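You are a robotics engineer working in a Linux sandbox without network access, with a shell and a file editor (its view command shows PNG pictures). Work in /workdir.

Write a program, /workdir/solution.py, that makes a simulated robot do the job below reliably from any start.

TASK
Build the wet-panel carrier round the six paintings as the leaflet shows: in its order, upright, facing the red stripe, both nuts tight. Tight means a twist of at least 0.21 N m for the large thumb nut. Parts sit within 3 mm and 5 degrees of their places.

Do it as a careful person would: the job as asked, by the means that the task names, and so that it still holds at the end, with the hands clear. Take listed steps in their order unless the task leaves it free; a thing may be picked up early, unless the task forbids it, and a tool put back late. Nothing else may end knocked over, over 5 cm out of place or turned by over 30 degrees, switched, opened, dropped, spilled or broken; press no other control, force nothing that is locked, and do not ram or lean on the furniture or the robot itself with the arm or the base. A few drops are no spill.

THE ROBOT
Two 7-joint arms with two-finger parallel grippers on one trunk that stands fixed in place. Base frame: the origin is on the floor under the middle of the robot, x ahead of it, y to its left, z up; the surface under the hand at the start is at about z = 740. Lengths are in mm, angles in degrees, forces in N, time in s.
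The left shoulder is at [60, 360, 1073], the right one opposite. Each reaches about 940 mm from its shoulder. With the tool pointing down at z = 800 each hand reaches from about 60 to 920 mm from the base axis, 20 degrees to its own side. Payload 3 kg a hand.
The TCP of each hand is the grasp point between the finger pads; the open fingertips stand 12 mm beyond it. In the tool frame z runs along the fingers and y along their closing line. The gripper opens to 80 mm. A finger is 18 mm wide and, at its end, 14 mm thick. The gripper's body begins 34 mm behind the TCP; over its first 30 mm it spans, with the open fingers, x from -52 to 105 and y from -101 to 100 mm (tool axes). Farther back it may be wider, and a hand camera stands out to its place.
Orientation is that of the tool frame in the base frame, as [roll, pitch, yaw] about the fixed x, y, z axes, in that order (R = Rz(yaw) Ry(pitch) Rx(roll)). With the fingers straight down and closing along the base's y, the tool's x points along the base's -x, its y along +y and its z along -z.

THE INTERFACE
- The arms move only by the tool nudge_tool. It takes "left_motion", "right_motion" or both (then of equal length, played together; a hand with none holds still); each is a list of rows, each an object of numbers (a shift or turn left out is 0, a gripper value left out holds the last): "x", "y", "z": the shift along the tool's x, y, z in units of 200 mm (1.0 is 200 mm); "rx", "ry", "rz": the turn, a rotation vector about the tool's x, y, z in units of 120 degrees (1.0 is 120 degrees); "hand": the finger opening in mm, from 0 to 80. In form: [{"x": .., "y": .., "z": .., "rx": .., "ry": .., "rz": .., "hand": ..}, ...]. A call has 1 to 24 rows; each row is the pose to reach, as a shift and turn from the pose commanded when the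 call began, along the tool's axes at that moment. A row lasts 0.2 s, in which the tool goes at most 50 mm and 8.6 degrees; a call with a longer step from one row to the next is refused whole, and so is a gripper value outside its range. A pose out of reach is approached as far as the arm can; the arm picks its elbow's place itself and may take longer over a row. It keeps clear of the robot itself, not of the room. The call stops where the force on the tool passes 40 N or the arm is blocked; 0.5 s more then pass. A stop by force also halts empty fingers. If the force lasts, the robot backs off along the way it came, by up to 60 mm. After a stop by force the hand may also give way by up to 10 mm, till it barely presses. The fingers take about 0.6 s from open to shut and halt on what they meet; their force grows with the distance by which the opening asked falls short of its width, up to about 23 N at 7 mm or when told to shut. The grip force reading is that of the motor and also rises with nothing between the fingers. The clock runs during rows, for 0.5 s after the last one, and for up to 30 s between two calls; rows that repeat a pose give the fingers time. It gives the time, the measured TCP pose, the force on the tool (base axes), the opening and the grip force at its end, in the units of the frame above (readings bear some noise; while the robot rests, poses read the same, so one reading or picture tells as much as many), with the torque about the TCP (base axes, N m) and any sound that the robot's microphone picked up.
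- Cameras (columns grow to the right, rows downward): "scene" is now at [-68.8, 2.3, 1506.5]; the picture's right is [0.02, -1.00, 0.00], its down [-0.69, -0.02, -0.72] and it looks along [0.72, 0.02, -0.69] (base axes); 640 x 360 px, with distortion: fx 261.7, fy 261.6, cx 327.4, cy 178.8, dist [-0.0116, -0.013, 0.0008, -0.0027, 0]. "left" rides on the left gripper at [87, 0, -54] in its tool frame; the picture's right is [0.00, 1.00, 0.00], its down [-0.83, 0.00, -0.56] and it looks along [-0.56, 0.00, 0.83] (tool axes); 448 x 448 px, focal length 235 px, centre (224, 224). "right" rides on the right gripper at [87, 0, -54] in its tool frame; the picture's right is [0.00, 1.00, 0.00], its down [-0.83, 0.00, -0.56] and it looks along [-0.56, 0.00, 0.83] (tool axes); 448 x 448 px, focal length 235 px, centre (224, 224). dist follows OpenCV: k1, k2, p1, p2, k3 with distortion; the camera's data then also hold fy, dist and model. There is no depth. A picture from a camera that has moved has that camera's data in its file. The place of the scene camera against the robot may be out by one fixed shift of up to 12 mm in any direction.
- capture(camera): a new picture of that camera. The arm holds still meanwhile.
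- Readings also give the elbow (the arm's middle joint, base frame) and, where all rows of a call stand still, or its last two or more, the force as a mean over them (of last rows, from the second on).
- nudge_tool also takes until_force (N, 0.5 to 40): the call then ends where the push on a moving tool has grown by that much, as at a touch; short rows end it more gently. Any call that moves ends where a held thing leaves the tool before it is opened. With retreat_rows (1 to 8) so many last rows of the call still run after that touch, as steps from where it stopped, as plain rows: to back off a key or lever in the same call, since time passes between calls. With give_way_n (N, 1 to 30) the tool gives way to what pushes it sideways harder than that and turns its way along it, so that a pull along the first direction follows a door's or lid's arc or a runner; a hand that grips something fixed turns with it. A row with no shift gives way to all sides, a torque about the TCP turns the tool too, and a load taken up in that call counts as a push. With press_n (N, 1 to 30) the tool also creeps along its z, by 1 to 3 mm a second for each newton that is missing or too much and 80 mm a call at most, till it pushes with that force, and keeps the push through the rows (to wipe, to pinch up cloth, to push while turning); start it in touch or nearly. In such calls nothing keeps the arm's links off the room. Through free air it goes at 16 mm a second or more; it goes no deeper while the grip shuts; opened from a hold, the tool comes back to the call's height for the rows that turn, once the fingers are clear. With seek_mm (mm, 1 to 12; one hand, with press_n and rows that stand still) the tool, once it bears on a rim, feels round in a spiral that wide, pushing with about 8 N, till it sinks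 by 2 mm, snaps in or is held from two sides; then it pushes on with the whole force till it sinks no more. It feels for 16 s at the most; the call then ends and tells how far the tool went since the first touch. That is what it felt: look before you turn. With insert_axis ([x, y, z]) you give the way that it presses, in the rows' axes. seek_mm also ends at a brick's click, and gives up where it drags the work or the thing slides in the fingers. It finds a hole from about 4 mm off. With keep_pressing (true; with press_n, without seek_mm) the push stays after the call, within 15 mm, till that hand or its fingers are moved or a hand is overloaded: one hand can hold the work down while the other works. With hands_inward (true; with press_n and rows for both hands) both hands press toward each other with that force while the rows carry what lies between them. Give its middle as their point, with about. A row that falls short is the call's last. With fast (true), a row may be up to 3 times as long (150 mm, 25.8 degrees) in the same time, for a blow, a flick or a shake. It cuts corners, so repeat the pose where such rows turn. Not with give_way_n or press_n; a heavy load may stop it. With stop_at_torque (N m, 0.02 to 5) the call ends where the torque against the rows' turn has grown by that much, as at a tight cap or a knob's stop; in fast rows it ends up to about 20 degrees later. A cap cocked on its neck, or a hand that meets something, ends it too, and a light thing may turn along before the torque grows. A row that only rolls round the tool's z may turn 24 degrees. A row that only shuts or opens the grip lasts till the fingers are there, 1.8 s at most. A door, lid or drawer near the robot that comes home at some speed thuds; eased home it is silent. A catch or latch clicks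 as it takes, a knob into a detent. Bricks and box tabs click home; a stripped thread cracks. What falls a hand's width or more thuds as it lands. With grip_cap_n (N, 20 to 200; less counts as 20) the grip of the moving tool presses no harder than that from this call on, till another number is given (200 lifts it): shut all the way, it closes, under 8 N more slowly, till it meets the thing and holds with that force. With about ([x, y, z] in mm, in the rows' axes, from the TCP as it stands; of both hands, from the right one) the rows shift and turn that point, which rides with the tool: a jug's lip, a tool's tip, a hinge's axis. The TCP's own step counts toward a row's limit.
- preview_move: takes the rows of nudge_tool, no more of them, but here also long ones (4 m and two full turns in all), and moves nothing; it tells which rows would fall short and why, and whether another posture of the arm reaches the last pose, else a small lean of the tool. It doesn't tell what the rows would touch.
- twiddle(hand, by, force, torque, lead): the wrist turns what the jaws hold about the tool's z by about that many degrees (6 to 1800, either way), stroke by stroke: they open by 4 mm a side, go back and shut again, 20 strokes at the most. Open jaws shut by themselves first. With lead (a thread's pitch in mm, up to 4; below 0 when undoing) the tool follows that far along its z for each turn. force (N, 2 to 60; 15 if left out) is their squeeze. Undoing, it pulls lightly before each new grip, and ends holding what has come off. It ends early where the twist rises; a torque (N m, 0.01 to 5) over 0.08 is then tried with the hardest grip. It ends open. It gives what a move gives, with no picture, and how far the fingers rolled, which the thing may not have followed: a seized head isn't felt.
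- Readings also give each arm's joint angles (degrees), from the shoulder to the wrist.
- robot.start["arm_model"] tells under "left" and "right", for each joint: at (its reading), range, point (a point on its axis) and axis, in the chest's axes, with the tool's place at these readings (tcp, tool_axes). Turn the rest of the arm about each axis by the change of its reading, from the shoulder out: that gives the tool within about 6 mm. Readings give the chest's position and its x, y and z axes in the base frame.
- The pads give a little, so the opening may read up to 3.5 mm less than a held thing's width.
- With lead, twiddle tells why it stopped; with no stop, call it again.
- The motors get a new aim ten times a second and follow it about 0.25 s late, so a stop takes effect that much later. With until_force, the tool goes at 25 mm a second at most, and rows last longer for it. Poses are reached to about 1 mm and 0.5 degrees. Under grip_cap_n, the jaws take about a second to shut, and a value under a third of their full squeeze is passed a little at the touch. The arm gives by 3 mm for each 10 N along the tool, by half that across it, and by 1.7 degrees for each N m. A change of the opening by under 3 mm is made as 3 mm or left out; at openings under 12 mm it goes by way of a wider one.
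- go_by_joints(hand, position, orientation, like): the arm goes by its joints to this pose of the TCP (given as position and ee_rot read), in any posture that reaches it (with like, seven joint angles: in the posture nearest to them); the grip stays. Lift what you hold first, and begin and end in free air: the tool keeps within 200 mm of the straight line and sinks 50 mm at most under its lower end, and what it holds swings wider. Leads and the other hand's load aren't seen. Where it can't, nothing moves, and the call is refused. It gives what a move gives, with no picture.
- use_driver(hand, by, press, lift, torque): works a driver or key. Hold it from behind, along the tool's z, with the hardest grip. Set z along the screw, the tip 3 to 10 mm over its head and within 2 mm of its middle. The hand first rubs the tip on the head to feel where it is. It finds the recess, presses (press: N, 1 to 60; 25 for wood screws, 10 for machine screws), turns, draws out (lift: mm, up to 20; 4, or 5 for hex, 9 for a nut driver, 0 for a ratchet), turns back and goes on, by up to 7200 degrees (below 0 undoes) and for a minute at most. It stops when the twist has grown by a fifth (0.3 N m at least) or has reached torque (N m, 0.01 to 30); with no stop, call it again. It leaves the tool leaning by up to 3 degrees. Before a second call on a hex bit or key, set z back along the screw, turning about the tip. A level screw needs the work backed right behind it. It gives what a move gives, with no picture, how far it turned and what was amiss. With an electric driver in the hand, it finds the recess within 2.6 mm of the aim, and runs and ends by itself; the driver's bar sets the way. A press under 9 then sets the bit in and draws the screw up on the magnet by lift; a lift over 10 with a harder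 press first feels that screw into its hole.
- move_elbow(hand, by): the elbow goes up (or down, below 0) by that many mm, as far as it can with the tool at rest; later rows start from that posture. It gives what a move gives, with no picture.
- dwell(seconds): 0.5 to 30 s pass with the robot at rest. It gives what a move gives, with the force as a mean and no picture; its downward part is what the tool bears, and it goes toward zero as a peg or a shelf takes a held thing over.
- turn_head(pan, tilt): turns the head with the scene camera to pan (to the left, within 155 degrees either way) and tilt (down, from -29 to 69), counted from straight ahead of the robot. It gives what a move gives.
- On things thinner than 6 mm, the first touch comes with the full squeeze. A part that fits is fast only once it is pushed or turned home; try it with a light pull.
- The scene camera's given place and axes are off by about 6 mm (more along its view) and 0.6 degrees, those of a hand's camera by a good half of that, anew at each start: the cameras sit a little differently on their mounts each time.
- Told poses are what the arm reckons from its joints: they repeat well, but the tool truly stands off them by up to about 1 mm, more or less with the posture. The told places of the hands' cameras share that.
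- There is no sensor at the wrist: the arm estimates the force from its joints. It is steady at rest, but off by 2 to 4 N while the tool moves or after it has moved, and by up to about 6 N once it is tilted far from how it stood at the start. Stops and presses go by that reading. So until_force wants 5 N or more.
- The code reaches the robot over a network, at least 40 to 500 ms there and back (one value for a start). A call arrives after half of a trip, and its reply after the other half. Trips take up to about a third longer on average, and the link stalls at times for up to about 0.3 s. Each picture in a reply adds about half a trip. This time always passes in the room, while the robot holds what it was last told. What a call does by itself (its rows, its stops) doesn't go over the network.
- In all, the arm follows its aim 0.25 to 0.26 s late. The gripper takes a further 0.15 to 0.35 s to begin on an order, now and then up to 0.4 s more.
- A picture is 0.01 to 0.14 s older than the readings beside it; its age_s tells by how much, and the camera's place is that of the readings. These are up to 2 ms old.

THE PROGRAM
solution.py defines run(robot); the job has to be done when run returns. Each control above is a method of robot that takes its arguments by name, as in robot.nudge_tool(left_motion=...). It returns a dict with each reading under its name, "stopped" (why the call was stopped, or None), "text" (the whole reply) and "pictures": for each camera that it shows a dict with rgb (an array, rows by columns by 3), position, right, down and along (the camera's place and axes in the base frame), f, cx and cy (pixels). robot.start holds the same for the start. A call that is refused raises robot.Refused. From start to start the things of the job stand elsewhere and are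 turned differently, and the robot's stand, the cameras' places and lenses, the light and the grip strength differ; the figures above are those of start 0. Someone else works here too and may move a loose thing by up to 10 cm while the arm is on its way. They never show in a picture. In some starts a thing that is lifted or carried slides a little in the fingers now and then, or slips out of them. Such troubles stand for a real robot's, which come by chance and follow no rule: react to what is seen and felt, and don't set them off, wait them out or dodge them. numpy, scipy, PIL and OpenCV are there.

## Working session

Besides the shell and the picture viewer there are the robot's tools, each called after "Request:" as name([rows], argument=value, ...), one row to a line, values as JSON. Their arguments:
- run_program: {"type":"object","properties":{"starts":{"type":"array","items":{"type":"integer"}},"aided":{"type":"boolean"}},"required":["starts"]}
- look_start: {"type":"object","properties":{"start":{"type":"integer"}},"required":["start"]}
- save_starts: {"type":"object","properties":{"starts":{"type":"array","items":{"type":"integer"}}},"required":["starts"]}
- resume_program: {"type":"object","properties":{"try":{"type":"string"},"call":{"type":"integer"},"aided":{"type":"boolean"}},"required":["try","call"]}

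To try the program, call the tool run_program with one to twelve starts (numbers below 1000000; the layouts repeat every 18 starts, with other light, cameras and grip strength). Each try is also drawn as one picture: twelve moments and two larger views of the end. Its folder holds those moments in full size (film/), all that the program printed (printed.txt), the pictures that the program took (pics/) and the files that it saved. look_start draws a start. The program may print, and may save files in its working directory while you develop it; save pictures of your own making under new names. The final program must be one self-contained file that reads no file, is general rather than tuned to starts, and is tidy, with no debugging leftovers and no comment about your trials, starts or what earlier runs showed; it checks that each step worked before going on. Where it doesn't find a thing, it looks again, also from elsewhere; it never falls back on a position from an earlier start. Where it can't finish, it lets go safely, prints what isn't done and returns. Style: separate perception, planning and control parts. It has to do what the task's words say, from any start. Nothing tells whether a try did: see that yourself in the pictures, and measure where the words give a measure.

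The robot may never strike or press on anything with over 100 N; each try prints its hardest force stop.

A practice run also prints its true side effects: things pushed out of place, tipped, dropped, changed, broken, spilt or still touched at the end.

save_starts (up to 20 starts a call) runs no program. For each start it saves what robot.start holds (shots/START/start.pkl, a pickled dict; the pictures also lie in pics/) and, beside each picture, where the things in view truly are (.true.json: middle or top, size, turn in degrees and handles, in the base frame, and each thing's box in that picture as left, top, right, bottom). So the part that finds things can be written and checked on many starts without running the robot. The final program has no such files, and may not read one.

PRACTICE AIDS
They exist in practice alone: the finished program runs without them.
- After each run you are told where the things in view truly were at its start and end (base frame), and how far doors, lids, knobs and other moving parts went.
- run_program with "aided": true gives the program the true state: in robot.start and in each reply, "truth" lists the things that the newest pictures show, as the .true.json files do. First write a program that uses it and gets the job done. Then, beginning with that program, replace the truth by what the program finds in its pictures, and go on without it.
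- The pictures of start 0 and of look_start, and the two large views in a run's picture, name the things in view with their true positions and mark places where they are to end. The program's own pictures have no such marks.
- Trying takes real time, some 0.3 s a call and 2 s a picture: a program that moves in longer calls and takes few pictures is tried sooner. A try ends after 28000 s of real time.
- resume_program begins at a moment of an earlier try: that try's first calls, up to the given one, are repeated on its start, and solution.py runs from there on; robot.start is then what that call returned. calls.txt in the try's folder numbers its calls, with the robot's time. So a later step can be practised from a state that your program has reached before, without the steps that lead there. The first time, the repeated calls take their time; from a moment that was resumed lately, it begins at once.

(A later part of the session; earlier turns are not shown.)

```bash
cd /workdir; sed -n 292,316p src/e_planning.py; cat src/c_finding.py
```

```text
    there = list(built)
    for left, places in open_steps(built):
        if part in left:
            return next(choice.cost for choice in pairing(there, left, places) if choice.part is part)
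        for thing, seats in zip(left, places):
            there[there.index(thing)] = Part(thing.kind, seats[0], floor_of(built))


def free_spot(now, built, index, area, keep_out):
    """A pose on the table to which a small part can be put now, and from where it can be taken later."""
    part, twin = now[index], built[index]
    others = Solids.of_parts([thing for thing in now if thing is not part])
    grid = itertools.product(np.arange(area[0][0], area[1][0], 14), np.arange(area[0][1], area[1][1], 25))
    spots = [frame(x, y, TABLE, yaw) for x, y in grid for yaw in ([0] if part.kind == "nut" else (90, 60, 120, 0))]
    best, tried = (np.inf, None), []
    for spot in sorted(spots, key=lambda spot: np.linalg.norm(spot[:3, 3] - part.pose[:3, 3])):
        solids = Solids([(spot, part.shape.hull)])
        gap = min(solids.gap_to(keep_out), solids.gap_to(others)) if lies_in(area, part, spot) else 0
        if gap < 16:
            continue
        twin.pose = spot
        cost = later_cost(built, twin) + max(30 - gap, 0) / 10
        if cost < best[0]:
            cost += choose(now, part, [spot, spot @ frame(yaw=180)]).cost - first_cost(now, part)
        best = min(best, (cost, spot), key=lambda answer: answer[0])


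# =====================================================================================
# Perception: finding the things on the table
# =====================================================================================

class Overhead:
    """What several views agree on at a given height, as maps seen from above.

    A cell holds a level edge's strength times the cosine and sine of twice its direction,
    so that clutter cancels out, and how far it stands out by the warm colour of wood.
    """

    CELL = 3.0

    def __init__(self, views, area, known, farthest=750.0):
        self.views, self.low, self.farthest = views, np.array(area[0], float), farthest
        self.count = np.ceil((np.array(area[1]) - self.low) / self.CELL).astype(int)
        self.masks = [uncovered(view, known).astype(np.float32) for view in views]
        self.levels = {}

    def level(self, height):
        if height not in self.levels:
            xs, ys = np.meshgrid(*[low + (np.arange(2 * count) - 0.5) * self.CELL / 2
                                   for low, count in zip(self.low, self.count)], indexing="ij")
            points = np.stack([xs, ys, np.full(xs.shape, TABLE + height)], -1)
            total, weights = 0.0, 0.6
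            for view, mask in zip(self.views, self.masks):
                pixels, depth = view.project(points)
                distance = np.linalg.norm(points - view.eye[:3, 3], axis=-1)
                weight = view.sample(pixels, mask) * view.shows(pixels) * np.clip((self.farthest - distance) / 250, 0, 1)
                total = total + weight[..., None] * self._features(view.sample(pixels), depth / view.focal[0])
                weights = weights + weight
            agreed = cv2.resize((total / weights[..., None]).astype(np.float32), tuple(self.count[::-1]),
                                interpolation=cv2.INTER_AREA)
            edges, warm = agreed[..., :2], np.maximum(agreed[..., 2] - 0.3, 0)
            self.levels[height] = np.dstack([cv2.GaussianBlur(edges, (0, 0), 0.6) - 0.7 * cv2.GaussianBlur(edges, (0, 0), 3.5),
                                             cv2.GaussianBlur(warm, (0, 0), 1.0) - cv2.GaussianBlur(warm, (0, 0), 9.0)])
        return self.levels[height]

    def _features(self, image, pixel_size):
        smooth = cv2.GaussianBlur(image @ OPPONENT, (0, 0), 0.7)
        along_x, along_y = (cv2.Sobel(smooth, cv2.CV_32F, *order, scale=0.125) for order in ((0, 1), (1, 0)))
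        xx, yy, xy = ((a * b).sum(-1) for a, b in ((along_x, along_x), (along_y, along_y), (along_x, along_y)))
        light = np.abs(smooth[..., 0]) + 25
        contrast = np.sqrt((xx + yy) * 150 / light) * pixel_size / (self.CELL / 2)
        strength = sureness(contrast / 1.6) / (xx + yy + 1e-6)
        return np.dstack([(yy - xx) * strength, -2 * xy * strength, np.clip(smooth[..., 1] / light * 6 - 0.5, 0, 1)])

    def likely_poses(self, group, count, yaws, rest=frame()):
        """The poses at which a group of parts fits best, the best first. rest is how it lies over a point of the table."""
        marks = landmarks(group, rest)
        pad = int(np.linalg.norm(marks[:, :2], axis=1).max() / self.CELL) + 2
        maps = {height: np.pad(self.level(height), ((pad, pad), (pad, pad), (0, 0))) for height in set(marks[:, 2])}
        peaks = []
        for yaw in yaws:
            cells = np.round(apply(frame(yaw=yaw), marks[:, :3])[:, :2] / self.CELL).astype(int) + pad
            score, answers = np.zeros(self.count, np.float32), {}
            for (i, j), (height, direction) in zip(cells, marks[:, 2:]):
                if (height, direction) not in answers:
                    twice = np.radians(2 * (direction + yaw))
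                    answers[height, direction] = maps[height] @ np.float32(Z if direction < 0 else [np.cos(twice), np.sin(twice), 0])
                score += answers[height, direction][i:i + self.count[0], j:j + self.count[1]]
            tops = np.argwhere(score >= cv2.dilate(score, np.ones((7, 7), np.uint8)))
            tops = tops[np.argsort(-score[tuple(tops.T)])[:count]]
            peaks += [(score[i, j], *(self.low + np.array([i, j]) * self.CELL), yaw) for i, j in tops]
        chosen = []
        for _, *peak in sorted(peaks, reverse=True):
            if all(np.hypot(peak[0] - x, peak[1] - y) > 14 or abs(wrap(peak[2] - yaw)) > 15 for x, y, yaw in chosen):
                chosen.append(peak)
            if len(chosen) == count:
                break
        return [frame(x, y, TABLE, yaw) @ rest for x, y, yaw in chosen]


def uncovered(view, parts):
    """The pixels of a view that show neither the fingers nor one of the parts."""
    mask = np.zeros(view.free.shape, np.uint8)
    for part in parts:
        for box in part.shape.boxes if part.kind == "leaflet" else part.shape.hull:
            pixels, depth = view.project(apply(part.world(view.tools), box_corners(box)))
            if depth.min() > 20:
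                cv2.fillConvexPoly(mask, cv2.convexHull(np.round(pixels).astype(np.int32)), 1)
    return view.free & (cv2.dilate(mask, np.ones((3, 3), np.uint8)) == 0)


WOOD = {"wall": list(itertools.product([0], np.linspace(-70, 70, 13), (20, 64, WALL_HEIGHT))),
        "stand": list(itertools.product((-15, 15), np.linspace(-58, 58, 9), [STAND_HEIGHT])),
        "bar": list(itertools.product(np.linspace(-108, 108, 9), (-16, 16), [BAR_HEIGHT]))}


def landmarks(group, rest):
    """What shows of a group from above: x, y, height and an edge's direction, or -1 for wood."""
    placed = [(rest @ inverse(group[0].world()) @ part.world(), part) for part in group]

    def covered(points):
        return any(crosses(apply(inverse(pose), points), 500 * pose[2:3, :3] + 1e-6, part.shape.boxes).any() for pose, part in placed)

    marks = []
    for pose, part in placed:
        marks += [(*apply(pose, point), -1) for point in WOOD.get(part.kind, ()) if tilt_of(pose) < 1]
        for piece in part.shape.pieces:
            along = pose[:3, :3] @ piece[3:6]
            if abs(along[2]) < 0.4 and (piece[6] > 6.2 or part.kind != "wall"):
                across = unit(np.cross(along, Z))
                middle = apply(pose, piece[:3]) + piece[10] * across
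                if not covered(middle + [[-1.5], [1.5]] * across + (2 + abs(piece[10])) * Z):
                    marks.append((*middle, np.round(np.degrees(np.arctan2(along[1], along[0]))) % 180))
    return np.round(np.array(marks) / [1, 1, 4, 1]) * [1, 1, 4, 1]


def new_group(kind):
    """A thing as it stands at the start: the part that is on the table, followed by those that it holds."""
    base = Part(kind, frame(z=TABLE))
    if kind == "stand":
        return [base, Part("wall", frame(z=STAND_HEIGHT), base)]
    if kind == "rack":
        return [base] + [Part("painting" if slot else "guard", frame(0, y, SLOT_FLOOR), base) for slot, y in enumerate(SLOT_Y)]
    return [base]


MOUNT_SLACK = (3, 3, 4.5, 0.35, 0.35, 0.35)
VIEW_SLACK = (0.5, 0.5, 0.5, 0.06, 0.06, 0.06)
TURNS = {"nut": [0], "rack": range(0, 360, 4), "leaflet": range(-130, -49, 2)}


def sliding(part, shift=3.0, turn=2.0):
    """How far the six values of a part that stands on the table may be off."""
    return shift, shift, 0, 0, 0, turn * (part.kind != "nut")


def group_support(views, scene, group):
    """How well the views bear out a group of parts; its weakest member counts half."""
    shares = []
    for part in group:
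        share, amount = support(views, scene, part)
        shares.append((share * amount + 0.3 * 5) / (amount + 5))
    return (np.mean(shares) + min(shares)) / 2


def calibrate(views, scene, tolerances):
    """Fits the cameras' mounts together with the things that stand on the table."""
    freedoms = {part: sliding(part, 4, 3) for part in scene if part.parent is None}
    freedoms.update({view.camera: MOUNT_SLACK for view in views})
    refine(views, scene, freedoms, tolerances=tolerances)


def find_floor(views, area):
    """Finds the floor with cameras that aren't calibrated yet, and calibrates them on it."""
    floor, cameras, answers = Part("floor", frame(z=TABLE)), {view.camera for view in views}, []
    for floor.pose in Overhead(views, area, []).likely_poses([floor], 3, range(0, 180, 4)):
        for camera in cameras:
            camera.pose = np.eye(4)
        calibrate(views, [floor], (7, 5, 4, 3, 2, 1))
        answers.append((group_support(views, [floor], [floor]), floor.pose, {camera: camera.pose for camera in cameras}))
    DEBUG.append(("floor", [a[:2] for a in answers]))  #dbg
    share, floor.pose, mounts = max(answers, key=lambda answer: answer[0])
    for camera in cameras:
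        camera.pose = mounts[camera]
    return floor, share


def locate(group, views, known, overhead, tries=4):
    """Puts a group of parts where the views bear it out best, clear of the known ones. Returns that support."""
    base, scene, answers = group[0], known + group, [(0.0, group[0].pose)]
    taken = Solids.of_parts([part for part in known if part.holder is None])
    flips = (0, 180) if base.kind == "stand" else (0,)
    for pose in overhead.likely_poses(group, 60, TURNS.get(base.kind, range(0, 180, 4))):
        for flip in flips:
            base.pose = pose @ frame(yaw=flip)
            if Solids.of_parts(group).gap_to(taken) > -5:
                search(views, scene, base, sliding(base, 6, 4), (1.2, 1.2, 1, 1, 1, 1))
                refine(views, scene, {base: sliding(base)}, tolerances=(1.5, 1.0))
                answers.append((group_support(views, scene, group), base.pose))
        if len(answers) > tries * len(flips) and max(share for share, _ in answers) > 0.62:
            break
    DEBUG.append((base.kind, answers[1:]))  #dbg
    share, base.pose = max(answers, key=lambda answer: answer[0])
    return share


def colours_at(views, scene, part, points):
    """The colours of points of a part in each view that shows them, and nan in the others."""
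    colours = []
    for view in views:
        spots = apply(part.world(view.tools), points)
        pixels, depth = view.project(spots)
        shown = view.shows(pixels) & ~hidden(spots, view, scene) & (depth > 30) & (depth < 750)
        colours.append(np.where(shown[:, None], view.sample(pixels[None])[0], np.nan))
    return np.array(colours)


def known_mean(values, default=0.0):
    values = values[np.isfinite(values)]
    return values.mean() if len(values) > 5 else default


def stripe_lead(views, scene, floor):
    """How much redder the floor is along the edge where its stripe should be than along the opposite one."""
    redness = []
    for y in (-78, 78):
        red, green, _ = colours_at(views, scene, floor, [(x, y, FLOOR_TOP + 0.5) for x in range(-50, 51, 5)]).T
        redness.append(known_mean((red - green) / (red + green + 10)))
    return redness[0] - redness[1]


def groove_lead(views, scene, wall):
    """How much more the face that should be grooved is striped at the grooves' pitch than the other face."""
    depths = []
    for x in (8.3, -8.3):
        line = [(x, y, z) for z in (40, 60, 80, 100) for y in np.arange(-72, 72, 2.25)]
        light = np.log(colours_at(views, scene, wall, line).sum(2) + 30).reshape(len(views), 4, 8, 8)
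        wave = (light * np.exp(2j * np.pi * np.arange(8) / 8)).mean(3).reshape(len(views), -1)
        depths.append(max(abs(known_mean(row)) for row in wave))
    return depths[0] - depths[1]


def facing(views, part, sign):
    """The views that look at one side of a panel from well off its plane."""
    return [view for view in views if sign * unit(apply(inverse(part.world(view.tools)), view.eye[:3, 3]))[1] > 0.2]


def faces_backward(views, scene, painting):
    """Whether the side that should be painted is plain, while the other one shows a picture."""
    spreads = []
    for sign in (-1, 1):
        grid = [(x, 2.3 * sign, z) for x in range(-66, 67, 4) for z in range(56, 95, 4)]
        shown = [colours[colours.max(1) < 250] for colours in colours_at(facing(views, painting, sign), scene, painting, grid)]
        spreads.append([(colours / (colours.sum(1, keepdims=True) + 20)).std(0).sum() for colours in shown if len(colours) > 200])
    painting.spreads = spreads  #dbg
    return all(spreads) and max(spreads[0]) < 0.028 and min(spreads[1]) > 2.5 * max(spreads[0])


HUES = {"purple": (285, 30), "blue": (216, 20), "green": (108, 28), "yellow": (47, 9), "orange": (27, 7), "red": (5, 9)}


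def hue_shares(views, scene, painting):
    """How much of each of the hues a painting shows. Its top edge, where others shine on it least, counts half."""
    edge = colours_at(views, scene, painting, [(x, 0, PAINTING_HEIGHT + 0.3) for x in range(-70, 71, 2)])
    faces = [colours_at(facing(views, painting, sign), scene, painting,
                        [(x, 2.3 * sign, z) for x in range(-68, 69, 4) for z in range(60, 97, 6)]) for sign in (-1, 1)]
    hues, weights = [], []
    for group in ([edge], faces):
        colours = np.nan_to_num(np.concatenate([np.zeros((1, 3))] + [some.reshape(-1, 3) for some in group]))
        hue, saturation, value = cv2.cvtColor(np.float32(colours[None] / 255), cv2.COLOR_RGB2HSV)[0].T
        weight = np.clip(saturation - 0.12, 0, 0.4) * np.minimum(value * 3, 1)
        hues.append(hue)
        weights.append(weight / (weight.sum() + 3))
    hue, weight = np.concatenate(hues), np.concatenate(weights)
    return {name + " painting": np.exp(-0.5 * (wrap(hue - middle) / width) ** 2) @ weight / (weight.sum() + 0.1)
            for name, (middle, width) in HUES.items()}


def name_paintings(views, scene, paintings):
    """Names the paintings after their colours. Returns how much of its colour the faintest one shows."""
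    shares = [list(hue_shares(views, scene, painting).values()) for painting in paintings]
    rows, columns = linear_sum_assignment(-np.log(np.array(shares) + 0.02))
    for row, column in zip(rows, columns):
        paintings[row].name = list(HUES)[column] + " painting"
    DEBUG.append(("colours", np.array(shares)))  #dbg
    return np.array(shares)[rows, columns].min()


WORK_AREA = ((300, -740), (1020, 740))
THINGS = ("rack", "rack", "handle", "bar", "stand", "stand", "nut", "nut")
FOUND = 0.55


def turn_round(part):
    part.pose = part.pose @ frame(yaw=180)


def read_details(views, parts):
    """Settles what the outlines leave open: the sides of the stripe, the grooves and the pictures, and the colours.

    Returns whether the stripe and the colours were plain to see.
    """
    floor = next(part for part in parts if part.kind == "floor")
    if stripe_lead(views, parts, floor) < 0:
        turn_round(floor)
    for part in parts:
        if part.kind == "wall" and groove_lead(views, parts, part) < -0.08:
            turn_round(part)
        if part.kind == "painting" and faces_backward(views, parts, part):
            turn_round(part)
    clearness = name_paintings(views, parts, [part for part in parts if part.kind == "painting"])
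    DEBUG.append(("details", stripe_lead(views, parts, floor), clearness))  #dbg
    return stripe_lead(views, parts, floor) > 0.04 and clearness > 0.15


def first_scene(views):
    """All the things of the job as the views show them, and the names of those that they leave in doubt."""
    floor, share = find_floor(views, WORK_AREA)
    parts, doubts = [floor], [] if share >= FOUND else ["floor"]
    for kind in THINGS:
        group = new_group(kind)
        share = locate(group, views, parts, Overhead(views, WORK_AREA, parts))
        if share < FOUND:
            doubts.append(kind)
            continue
        parts += group
        if kind != "nut":
            calibrate(views, parts, (2, 1))
    if not doubts and not read_details(views, parts):
        doubts.append("colours")
    leaflet, middle = new_group("leaflet"), floor.pose[:2, 3]
    if locate(leaflet, views, parts, Overhead(views, (middle + (100, -450), middle + (560, 450)), parts, 1000)) > 0.45:
        parts += leaflet
    return parts, doubts


def table_area(views, parts):
    """The corners of a rectangle that is all table, and the x of the table's front edge if that shows.

    The rectangle is that round the parts, widened toward the table's edges.
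    """
    corners = np.concatenate([apply(part.world(), box_corners(np.array(part.shape.bounds)))[:, :2]
                              for part in parts if part.kind != "leaflet"])
    inner = np.array([corners.min(0), corners.max(0)])
    area, front = inner.copy(), None
    for side, axis in ((0, 0), (0, 1), (1, 1)):
        outward, strip = 2 * side - 1, inner.copy()
        strip[:, axis] = np.sort(inner[side, axis] + outward * np.array([-15, 285]))
        lines = Overhead(views, strip, parts).level(0)[..., 0] * (2 * axis - 1)
        places = strip[0, axis] + Overhead.CELL * np.flatnonzero(np.percentile(lines, 35, axis=1 - axis) > 0.15)
        if len(places):
            edge = places[outward * places < (outward * places).min() + 8].mean()
            area[side, axis] = outward * max(outward * edge - 17, outward * inner[side, axis])
            front = edge if axis == 0 else front
    return area, front


def bases_of(parts):
    return [part for part in parts if part.parent is None and part.kind != "leaflet"]


def group_of(parts, base):
    return [base] + [part for part in parts if part.base is base and part is not base]


def refind(views, parts, base):
    """Fits a thing on the table anew, with all that it bears, if the views show it near its place. Returns their support."""
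    pose = base.pose
    search(views, parts, base, sliding(base, 9, 5), (1.2, 1.2, 1, 1, 1, 1))
    refine(views, parts, {base: sliding(base)}, tolerances=(1.5, 1.0))
    share, amount = support(views, parts, *group_of(parts, base))
    DEBUG.append(("follow", base.kind, share))  #dbg
    if share < FOUND or amount < 8:
        base.pose = pose
    return share * (base.pose is not pose)


def follow_up(views, parts):
    """Fits the known things anew, and looks all over for those that have gone or fit poorly. Returns the ones not found."""
    shares = {base: refind(views, parts, base) for base in bases_of(parts)}
    gone = [base for base in shares if not shares[base] and (len(group_of(parts, base)) > 1 or base.kind not in ("rack", "stand"))]
    for base in gone + [base for base in shares if base.kind in SMALL and 0 < shares[base] < 0.68]:
        group, pose = group_of(parts, base), base.pose
        known = [part for part in parts if part.base is not base and part.base not in gone]
        locate(group, views, known, Overhead(views, WORK_AREA, known))
        share, amount = support(views, known + group, *group)
        DEBUG.append(("follow", "located", share, amount))  #dbg
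        if share < max(FOUND, shares[base] + 0.05, 0.5 + 4 / max(amount, 1)):
            base.pose = pose
            continue
        gone = [thing for thing in gone if thing is not base]
        if base.kind == "floor" and stripe_lead(views, parts, base) < 0:
            turn_round(base)
    return gone


# =====================================================================================
# Perception: finding what has fallen
# =====================================================================================

# The ways in which a part that has fallen may lie, and the heights of the table, the holders and the carrier under it.
ATTITUDES = {"painting": [frame(roll=roll) for roll in (0, 20, 40, 60, 77, 90)] + [frame(pitch=8, roll=90)],
             "guard": [frame(roll=roll) for roll in (0, 30, 60, 90)] + [frame(pitch=8, roll=90)],
             "wall": [frame(pitch=pitch) for pitch in (0, 81, 90, 99, -81, -90, -99)],
             "bar": [frame(), frame(roll=180)], "handle": [frame(), frame(roll=100)], "nut": [frame()]}
LEVELS = (0, 18)
ANYHOW = (6, 6, 6, 6, 6, 4)
Guess = namedtuple("Guess", "gain share parent pose")


def middle_of(part):
    return apply(part.world(), np.mean(part.shape.bounds, axis=0))


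def glimpse(view, point):
    """How large things at a point appear in a view; 0 if it doesn't show the point."""
    pixel, depth = view.project(point[None])
    return float(view.shows(pixel, 25)[0]) / np.linalg.norm(point - view.eye[:3, 3]) * (depth[0] > 30)


def best_views(views, point, count=6):
    return sorted(views, key=lambda view: -glimpse(view, point))[:count]


def holder_places(parts, part):
    """The free places that a part may have dropped into, each as a holder and a pose on it."""
    places = [(floor_of(parts), raised(seats[0], (THREAD_START - NUT_SEAT) * (name == "nut")))
              for name, step in LEAFLET if name == part.name for seats in step]
    if part.kind == "wall":
        places += [(stand, frame(z=STAND_HEIGHT, yaw=yaw)) for stand in of_kind(parts, "stand") for yaw in (0, 180)]
    if part.kind in PANELS:
        places += [(rack, frame(0, y, SLOT_FLOOR)) for rack in of_kind(parts, "rack") for y in SLOT_Y]
    return [(holder, pose) for holder, pose in places
            if not any(thing is not part and thing.parent is holder and np.abs(thing.pose - pose)[1:3, 3].max() < 10
                       and (thing.kind in PANELS or abs(thing.pose[0, 3] - pose[0, 3]) < 10) for thing in parts)]


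def at_rest(part, others):
    """Whether a part lies on the table or on the other solids, and not in them. A slab that slants has to lean on them."""
    solids = Solids([(part.pose, part.shape.boxes)])
    height, gap = solids.lowest() - TABLE, solids.gap_to(others)
    slants = part.kind in SLABS and np.abs(part.pose[2, :3]).max() < np.cos(np.radians(8))
    return height > -4 and gap > -9 and (gap < 4 or height < 4 and not slants)


def wood_share(views, scene, slab):
    """How much of a slab's faces has the warm colour of wood, leaving out what the sun bleaches."""
    middle, width, half, height = SLABS[slab.kind]
    grid = itertools.product(np.linspace(-0.9, 0.9, 13) * width, (-half - 0.3, half + 0.3), np.linspace(-0.7, 0.7, 5) * height)
    red, _, blue = colours_at(views, scene, slab, apply(middle, list(grid))).T
    return known_mean(np.clip((red - blue) / (red + blue + 20) * 12 - 0.8, 0, 1)[blue < 200], 1.0)


def weigh(views, parts, part, bonus=0.0):
    """The guess that a part is where it is put; its gain tells how much better the views are explained with it than without."""
    others = [thing for thing in parts if thing is not part]
    near = [thing for thing in others if np.linalg.norm(middle_of(thing) - middle_of(part)) < 220]
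    gain = evidence(views, parts, part, *near) - (evidence(views, others, *near) if near else 0)
    if part.kind == "painting":
        gain -= 400 * max(0.2 - hue_shares(views, parts, part)[part.name], 0)
    elif part.kind in SLABS:
        gain -= 120 * max(0.6 - wood_share(views, parts, part), 0)
    return Guess(gain + bonus, support(views, parts, part)[0], part.parent, part.pose)


def holder_guesses(views, parts, part):
    for part.parent, pose in holder_places(parts, part):
        for shift in range(-40, 41, 20) if part.parent.kind == "rack" else [0]:
            part.pose = pose @ frame(x=shift)
            near = best_views(views, middle_of(part))
            if part.parent.kind == "rack":
                search(near, parts, part, (10, 0, 0, 5, 0, 0), (1, 1, 1, 0.5, 1, 1))
            refine(near, parts, {part: (0.7, 0.7, 0.2, 0.7, 0.3, 0.3)}, tolerances=(1.5, 1.0))
            yield weigh(near, parts, part, 10)


def free_guesses(views, parts, part, spot, span, expected):
    """Guesses for a part that lies anyhow within a span of a spot, among them the pose that it is expected at."""
    others = Solids((thing.world(), thing.shape.boxes) for thing in parts if thing is not part)
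    overhead = Overhead(best_views(views, np.r_[spot, TABLE], 8), (spot - span, spot + span), [])
    part.parent, poses = None, [expected]
    for attitude, level in itertools.product(ATTITUDES[part.kind], LEVELS):
        rest = raised(attitude, level - Solids([(attitude, part.shape.boxes)]).lowest())
        likely = overhead.likely_poses([part], 40, TURNS.get(part.kind, range(0, 360, 4)), rest)
        poses += [pose for pose in likely if Solids([(pose, part.shape.boxes)]).gap_to(others) > -12][:5]
    for part.pose in poses:
        near = best_views(views, middle_of(part))
        refine(near, parts, {part: ANYHOW}, tolerances=(4, 3, 2, 1))
        apart = all(np.linalg.norm(middle_of(thing) - middle_of(part)) > 8 for thing in parts if thing is not part)
        if apart and at_rest(part, others):
            yield weigh(near, parts, part)


def sky_lead(views, scene, painting):
    """How much paler the side that should be painted is along its top than along its foot; nan if it doesn't show."""
    paleness = []
    for heights in (range(78, 95, 4), range(18, 35, 4)):
        strip = [(x, -2.3, z) for x in range(-66, 67, 4) for z in heights]
        colours = colours_at(facing(views, painting, -1), scene, painting, strip).reshape(-1, 3)
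        paleness.append(known_mean(colours.min(1) / (colours.max(1) + 5), np.nan))
    return paleness[0] - paleness[1]


def choose_twin(views, parts, panel, expected):
    """Of the four poses of a panel that have the same outline, takes the one that its picture and its past suggest."""
    middle, answers = frame(z=panel.shape.bounds[1][2] / 2), []
    for panel.pose in [panel.pose @ middle @ turn @ inverse(middle)
                       for turn in (frame(), frame(yaw=180), frame(roll=180), frame(pitch=180))]:
        likeness = (np.sum(panel.world()[:3, :3] * expected[:3, :3]) - 1) / 2
        lead = np.nan_to_num(sky_lead(views, parts, panel), nan=0.08) if panel.kind == "painting" else panel.world()[2, 2]
        answers.append((lead + 0.06 * likeness, panel.pose))
    DEBUG.append(("twins", [a[0] for a in answers]))  #dbg
    panel.pose = max(answers, key=lambda answer: answer[0])[1]


def levelled(part, axis):
    """A loose part's pose, turned about its middle till an axis of its own is vertical."""
    up, middle = part.pose[:3, :3] @ axis * np.sign(part.pose[2, :3] @ axis), middle_of(part)
    turn = unit(np.cross(up, Z) + 1e-12) * np.degrees(np.arccos(min(up[2], 1.0)))
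    return from_twist(np.r_[middle, turn]) @ frame(*-middle) @ part.pose


def on_table(part, pose):
    return raised(pose, TABLE - Solids([(pose, part.shape.boxes)]).lowest())


def find_fallen(views, parts, part, expected, spots, span):
    """Looks for a part in the free holders and round the spots, one after the other. False if it isn't found."""
    before, ends = (part.parent, part.pose), (part.world(), expected)
    found = list(holder_guesses(views, parts, part))
    for spot in spots:
        found += free_guesses(views, parts, part, spot, span, expected)
        if any(guess.share > 0.78 and guess.gain > 45 for guess in found):
            break
    DEBUG.append(("fallen", sorted(found, key=lambda guess: -guess.gain)))  #dbg

    def credit(guess):
        place = Part(part.kind, guess.pose, guess.parent).world()
        return guess.gain - max(min(np.linalg.norm((place - end)[:2, 3]) for end in ends) - 120, 0) / 15

    best = max(found, key=credit, default=None)
    if best is None or credit(best) < (8 if part.kind == "nut" else 15) or best.share < 0.45:
        part.parent, part.pose = before
        return False
    part.parent, part.pose = best.parent, best.pose
    if part.kind in PANELS:
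        choose_twin(best_views(views, middle_of(part)), parts, part, expected)
    steepest = np.eye(3)[np.argmax(np.abs(part.pose[2, :3]))]
    if part.parent is None and abs(part.pose[2, :3] @ steepest) > np.cos(np.radians(3.5)):
        part.pose = levelled(part, steepest)
        if abs(on_table(part, part.pose) - part.pose)[2, 3] < 3:
            part.pose = on_table(part, part.pose)
    return True


DEBUG = []  #dbg
```

```bash
cd /workdir/dev; cat h.py | head -120; cat fall.py; cat t70.py; cat k1.py e61.py; cat mk.sh; ls ../runs | tail -15
```

```text
"""offline helpers"""
import pickle, glob, os, sys
import numpy as np
_src = ''.join(open(f).read() for f in sorted(glob.glob('/workdir/src/[a-z]_*.py')))
def note(*a): pass
exec(compile(_src, 'all', 'exec'), globals())
from PIL import Image, ImageDraw
np.set_printoptions(precision=2, suppress=True, linewidth=200)

def tool_from(rd, h):
    T = frame(*rd[h + '_position'], *rd[h + '_ee_rot'][::-1]); return T

def load_shots(run, cams=None):
    cams = cams or {n: Camera(n) for n in ('left', 'right', 'scene')}
    S = pickle.load(open(f'{run}/shots.pkl', 'rb')); V = []
    for tag, cam, rep in S:
        rd = rep.get('readings')
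        tools = {h: tool_from(rd, h) if rd else frame(0, 0, 3000) for h in HANDS}
        gaps = {h: rd[h + '_finger_gap'] if rd else 80 for h in HANDS}
        v = View(cams[cam], rep['pictures'][cam], tools, gaps); v.tag = tag; v.truth = rep.get('truth'); V.append(v)
    return V, cams

def scene_from_truth(T):
    kinds = {'carrier floor': 'floor', 'grooved end wall': 'wall', 'plywood guard': 'guard', 'landscape painting': 'painting', 'clamping bar': 'bar', 'carrying handle': 'handle', 'large thumb nut': 'nut'}
    out = []; seen = set()
    for t in T:
        key = (t['name'], tuple(t['centre']))
        if t['name'] not in kinds or key in seen: continue
        seen.add(key); k = kinds[t['name']]
        z = t['foot_top_z'][0] + (TENON if k == 'wall' else 0)
        p = Part(k, frame(t['centre'][0], t['centre'][1], z, t['yaw'])); out.append(p)
        if k == 'wall': out.append(Part('stand', frame(t['centre'][0], t['centre'][1], TABLE, t['yaw'])))
        if k == 'guard': out.append(Part('rack', p.pose @ frame(0, -SLOT_Y[0], -SLOT_FLOOR)))
    return out

def overlay(view, scene, parts=None, scale=2, crop=None, found=True):
    im = np.clip(view.rgb, 0, 255).astype(np.uint8).copy()
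    edge = cv2.Canny((view.free * 255).astype(np.uint8), 50, 100) > 0
    im[edge] = (255, 0, 255)
    im = cv2.resize(im, None, fx=scale, fy=scale, interpolation=cv2.INTER_CUBIC)
    parts = scene if parts is None else parts
    if parts:
        e = Edges(view, parts, scene, 3)
        if len(e.pixel):
            f, s = e.nearest(np.zeros(len(e.pixel)), 1.0)
            for p, n, ff, ss, w in zip(e.pixel, e.normal, f, s, e.weight):
                t = np.array([n[1], -n[0]]) * 2.0
                ok = ss > 0.4 and abs(ff) < 0.9
                col = (0, 255, 0) if ok else (255, 0, 0) if ss > 0.4 else (0, 0, 255)
                if w <= 0.151: col = (0, 255, 255)
                a, b = ((p - t + .5) * scale - .5) * 16, ((p + t + .5) * scale - .5) * 16
                cv2.line(im, tuple(a.astype(int).tolist()), tuple(b.astype(int).tolist()), col, 1, cv2.LINE_AA, 4)
    if view.camera.name != 'scene': im = im[::-1, ::-1]
    if crop: im = im[crop[1] * scale:crop[3] * scale, crop[0] * scale:crop[2] * scale]
    return np.ascontiguousarray(im)

def mosaic(ims, out, cols=2, labels=None):
    h = max(i.shape[0] for i in ims); w = max(i.shape[1] for i in ims)
    M = np.zeros((h * ((len(ims) + cols - 1) // cols), w * cols, 3), np.uint8)
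    for j, i in enumerate(ims):
        i = np.ascontiguousarray(i)
        if labels: cv2.putText(i, str(labels[j]), (4, 14), cv2.FONT_HERSHEY_SIMPLEX, 0.5, (255, 255, 0), 1, cv2.LINE_AA)
        M[h * (j // cols):h * (j // cols) + i.shape[0], w * (j % cols):w * (j % cols) + i.shape[1]] = i
    Image.fromarray(M).save(out)

def desc(T):
    e = Rotation.from_matrix(T[:3, :3]).as_euler('xyz', degrees=True)
    return '(%.1f %.1f %.1f | yaw %.2f p %.2f r %.2f)' % (*T[:3, 3], e[2], e[1], e[0])

def edge_report(views, scene, part, select, axis, tol=2.5, label=''):
    """least-squares offset (mm) along a local axis of the pieces chosen by select(local points, normals)"""
    A = []; B = []
    for v in views:
        e = Edges(v, [part], scene, 8)
        if not len(e.pixel): continue
        f, s = e.nearest(np.zeros(len(e.pixel)), tol)
        J = e.jacobian(e.misfit()[1], part)[:, :3]
        ax = axis(e.local) if callable(axis) else np.array(axis, float)
        j = (J * ax).sum(1)
        m = select(e.local) & (s > 0.5) & (e.weight > 0.16) & (abs(j) > 0.5 * np.linalg.norm(J, axis=1))
        A += list(j[m]); B += list(f[m])
    A = np.array(A); B = np.array(B)
    if len(A): print('%-22s n=%3d median %.2f  iqr %.2f' % (label, len(A), np.median(B / A), np.subtract(*np.percentile(B / A, [75, 25]))))
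    else: print(label, 'none')

def truth_scene(start):
    from truth import things
    return scene_from_truth(things(start % 18))

def load_state(path, cams):
    d = pickle.load(open(path, 'rb')); sc = [Part(k, p, par, n) for k, p, par, n in d['parts']]
    for p in sc:
        if isinstance(p.parent, int): p.parent = sc[p.parent]
    for k, p in d['cams'].items(): cams[k].pose = p
    return sc

def plan_view(scene, extra=(), k=0.33, title=''):
    """top view; x up, y left"""
    im = np.full((int(800 * k), int(1400 * k), 3), 255, np.uint8)
    px = lambda P: np.c_[(740 - P[:, 1]) * k, (1080 - P[:, 0]) * k]
    col = dict(floor=(200, 120, 0), wall=(150, 80, 0), guard=(200, 160, 60), painting=(0, 0, 255), bar=(0, 160, 0), handle=(0, 0, 0), nut=(255, 0, 0), stand=(160, 160, 160), rack=(160, 160, 160), leaflet=(200, 0, 200))
    def draw(pose, boxes, c):
        for b in boxes: cv2.polylines(im, [cv2.convexHull((px(apply(pose, box_corners(b))) * 8).astype(np.int32))], True, c, 1, cv2.LINE_AA, 3)
    for h in HANDS: cv2.circle(im, tuple(px(shoulder(h)[None])[0].astype(int).tolist()), int(800 * k), (200, 220, 255), 1)
    for p in scene:
        draw(p.world(), p.shape.hull, col[p.kind])
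        if p.kind == 'floor': draw(p.world(), [np.array([(-60, -80, 0), (60, -76, 1.)])], (255, 0, 0))
    for pose, boxes, c in extra: draw(pose, boxes, c)
    cv2.putText(im, title, (4, 14), cv2.FONT_HERSHEY_SIMPLEX, 0.45, (0, 0, 0), 1, cv2.LINE_AA)
    im[-1] = im[:, -1] = 128
    return im

def survey_run(i): return f'/workdir/runs/{33 if i < 9 else 34:03d}_start{i}'

def calibrated(i):
    V,cams=load_shots(survey_run(i))
    for n,p in pickle.load(open(f'/workdir/tmp/cal{i}.pkl','rb')).items(): cams[n].pose=p
    return V,cams,truth_scene(i)

def scene(i):
"""regression cases for find_fallen, from the dev logs"""
from h import *
import re, time
def cases(runs):
    for R in runs:
        L=open(R+'/log.txt').read().split('\n'); caps=[]; dumps=[(i,l.split()[2]) for i,l in enumerate(L) if l.startswith('=== dump')]
        tool={}; lost=None; seen=[]
        for i,l in enumerate(L):
            m=re.match(r'  #(\d+) capture',l)
            if m: caps.append(m.group(1))
            m=re.match(r'  #\d+ (?:nudge|go_by) (\w) .*?\[([-\d.]+), ([-\d.]+), ([-\d.]+)\] \[([-\d.]+), ([-\d.]+), ([-\d.]+)\] F',l)
            if m: v=[float(x) for x in m.groups()[1:]]; last=frame(*v[:3],*v[:2:-1])
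            if l.startswith('N !!!! trouble') and ('stopped on its way' in l or 'let fall' in l or 'slipped' in l or 'beside' in l): lost=(last,len(caps)-1)
            m=re.match(r'N fallen (.*?) (True|False) views (\d+) \S+ \[(.*?)\]',l)
            if m:
                n=int(m.group(3)); mid=np.array([float(x) for x in m.group(4).split()])
                prev=[d for k,d in dumps if k<i]; 
                if not prev: continue
                yield dict(run=R,name=m.group(1),tags=caps[-n:],state=prev[-1],mid=mid,lost=lost,line=i)
                lost=None
def true_thing(views,sc,p):
    word=p.kind; T=list({(t['name'],tuple(t['centre'])):t for v in views for t in v.truth or [] if word in t['name']}.values())
    for q in sc:
        if q.kind==p.kind and q is not p and len(T)>1:
            d=[np.linalg.norm(middle_of(q)-t['centre']) for t in T]
            if min(d)<12: T.pop(int(np.argmin(d)))
    return T[0] if len(T)==1 else None
_cache={}
def setup(c):
    if c['run'] not in _cache: _cache.clear(); _cache[c['run']]=load_shots(c['run'])
    V,cams=_cache[c['run']]; views=[v for v in V if v.tag in c['tags']]
    sc=load_state(f"{c['run']}/{c['state']}.pkl",cams); C=[p for p in sc if p.name==c['name']]
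    if c['lost']:
        H=pickle.load(open(c['run']+'/helds.pkl','rb')); H=[h for h in H if h[0]<=c['lost'][1]][-1]
        k=next(i for i,q in enumerate(H[3]) if q[2] in HANDS); p=sc[k]; expected=c['lost'][0]@H[3][k][1]
    else:
        p=min(C,key=lambda p:(p.parent is not None,np.linalg.norm(middle_of(p)-c['mid']))); expected=p.world()
    return views,sc,p,expected
def judge(c):
    views,sc,p,expected=setup(c); t0=time.time()
    if len(views)>6: follow_up(views,[q for q in sc if q is not p])
    else:
        for b in bases_of(sc):
            if b is not p and np.linalg.norm(middle_of(b)-c['mid'])<230: refind(views,sc,b)
    t=true_thing(views,sc,p); DEBUG.clear()
    if len(views)>6 and not c['lost']: return
    if t is None: return print(c['run'][-12:],c['tags'][-1],c['name'],'no truth')
    if len(views)>6:
        spots=[expected[:2,3]]+sorted(map(np.array,Bench.TILES),key=lambda tile:np.linalg.norm(tile-expected[:2,3]))
        if not c['lost']: return
        ok=find_fallen(views,sc,p,expected,spots,230)
    else:
        if np.linalg.norm(c['mid']-t['centre'])>60: return
        ok=find_fallen(views,sc,p,expected,[c['mid'][:2]],140)
    G=[d[1] for d in DEBUG if d[0]=='fallen'][-1]; d=np.linalg.norm(middle_of(p)-t['centre']); tilt=tilt_of(p.world())
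    far=lambda g:np.linalg.norm(middle_of(Part(p.kind,g.pose,g.parent))-t['centre'])
    good=[g for g in G if far(g)<7]; bad=[g for g in G if far(g)>25]
    print(c['run'][-12:],c['tags'][-1],len(views),c['name'],'OK ' if ok and d<6 else 'BAD' if ok else 'NONE','d%.0f'%d,'true t%d z%d'%(t['tilt'],t['centre'][2]),p.parent and p.parent.kind,
          'right',good and '%.0f %.2f'%good[0][:2],'wrong',bad and '%.0f %.2f'%bad[0][:2],'%.0fs'%(time.time()-t0),flush=True)
if __name__=='__main__':
    runs=sorted(os.path.dirname(f) for f in glob.glob('/workdir/runs/0[5-9]*/log.txt') if 'N fallen' in open(f).read())
    if len(sys.argv)>3: runs=[r for r in runs if re.search(sys.argv[3],r)]
    C=list(cases(runs)); C=[c for c in C if (len(c['tags'])>6)==(sys.argv[1]=='wide')]
    if sys.argv[1]!='wide':
        first={}
        for c in C: first.setdefault((c['run'],c['name'],tuple(np.round(c['mid']/15))),c)
        C=list(first.values())
    k=int(sys.argv[2]); R=sorted({c['run'] for c in C})
    for c in C:
        if k<0 or R.index(c['run'])%2==k: judge(c)
from h import *
import time
for r in sys.argv[1:]:
    V,cams=load_shots('/workdir/runs/'+r); t=time.time(); DEBUG.clear()
    parts,doubts=first_scene(V[:12])
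    T=truth_scene(int(r.split('start')[1])); worst=0
    for q in T:
        d=min([np.linalg.norm((p.world()-q.pose)[:2,3]) for p in parts if p.kind==q.kind],default=999); worst=max(worst,d)
    print(r,doubts,'worst %.1f'%worst,'%.0fs'%(time.time()-t),' '.join('%s %.2f'%(d[0][:3],max([a[0] for a in d[1]],default=0)) for d in DEBUG if d[0] not in('colours','details')),[np.round(d[1:],2) for d in DEBUG if d[0]=='details'],flush=True)
KINDS = ['guard', 'guard', 'wall']
# practice only: one slab is let fall during the rise, and the job goes on till that slab is seated
class Enough(Exception): pass
_travel, _confirm, PLAN = Arms.travel, Job.confirm, {}
def travel(self, room, goal, gap=None):
    held = [p for p in room.load if p.held]
    if held and 'part' not in PLAN and held[0].kind == PLAN['kind'] and self.aims[room.hand][2, 3] < 900 and goal[2, 3] > 850:
        p, h, rng = held[0], room.hand, PLAN['rng']; PLAN['part'] = p
        slab = p.world(self.tools) @ SLABS[p.kind][0]
        self.move(h, raised(self.aims[h], rng.uniform(130, 170)))
        self.move(h, frame(*slab[:3, 1] * rng.choice([-1, 1]) * rng.uniform(3, 7) * (3 if p.kind == 'wall' else 1)) @ self.aims[h] @ frame(roll=rng.choice([-1, 1]) * PLAN['tilt']))
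        self.grip(h, self.gaps[h] + 8); self.grip(h, 0); log('N dropped', p.name)
        raise Trouble('let fall')
    return _travel(self, room, goal, gap)
def confirm(self, hand, part, seat):
    _confirm(self, hand, part, seat)
    if part is PLAN.get('part'): raise Enough
Arms.travel, Job.confirm = travel, confirm
def run(robot):
    rng = np.random.default_rng(int(np.asarray(robot.start["pictures"]["scene"]["rgb"], int).sum()))
    kind = KINDS[rng.integers(len(KINDS))]
    PLAN.update(rng=rng, kind=kind, tilt=8)
    try: job_run(Spy(robot))
    except Enough: print('seated', PLAN['part'].name)
    finally: save_shots()
#!/bin/bash
cd /workdir; cat src/[a-z]_*.py dev/x.py "$@" > solution.py; python -m py_compile solution.py
063_start196
063_start197
063_start198
064_start188
064_start192
064_start196
064_start199
064_start200
064_start201
064_start202
064_start203
064_start204
064_start205
064_start206
064_start207
```

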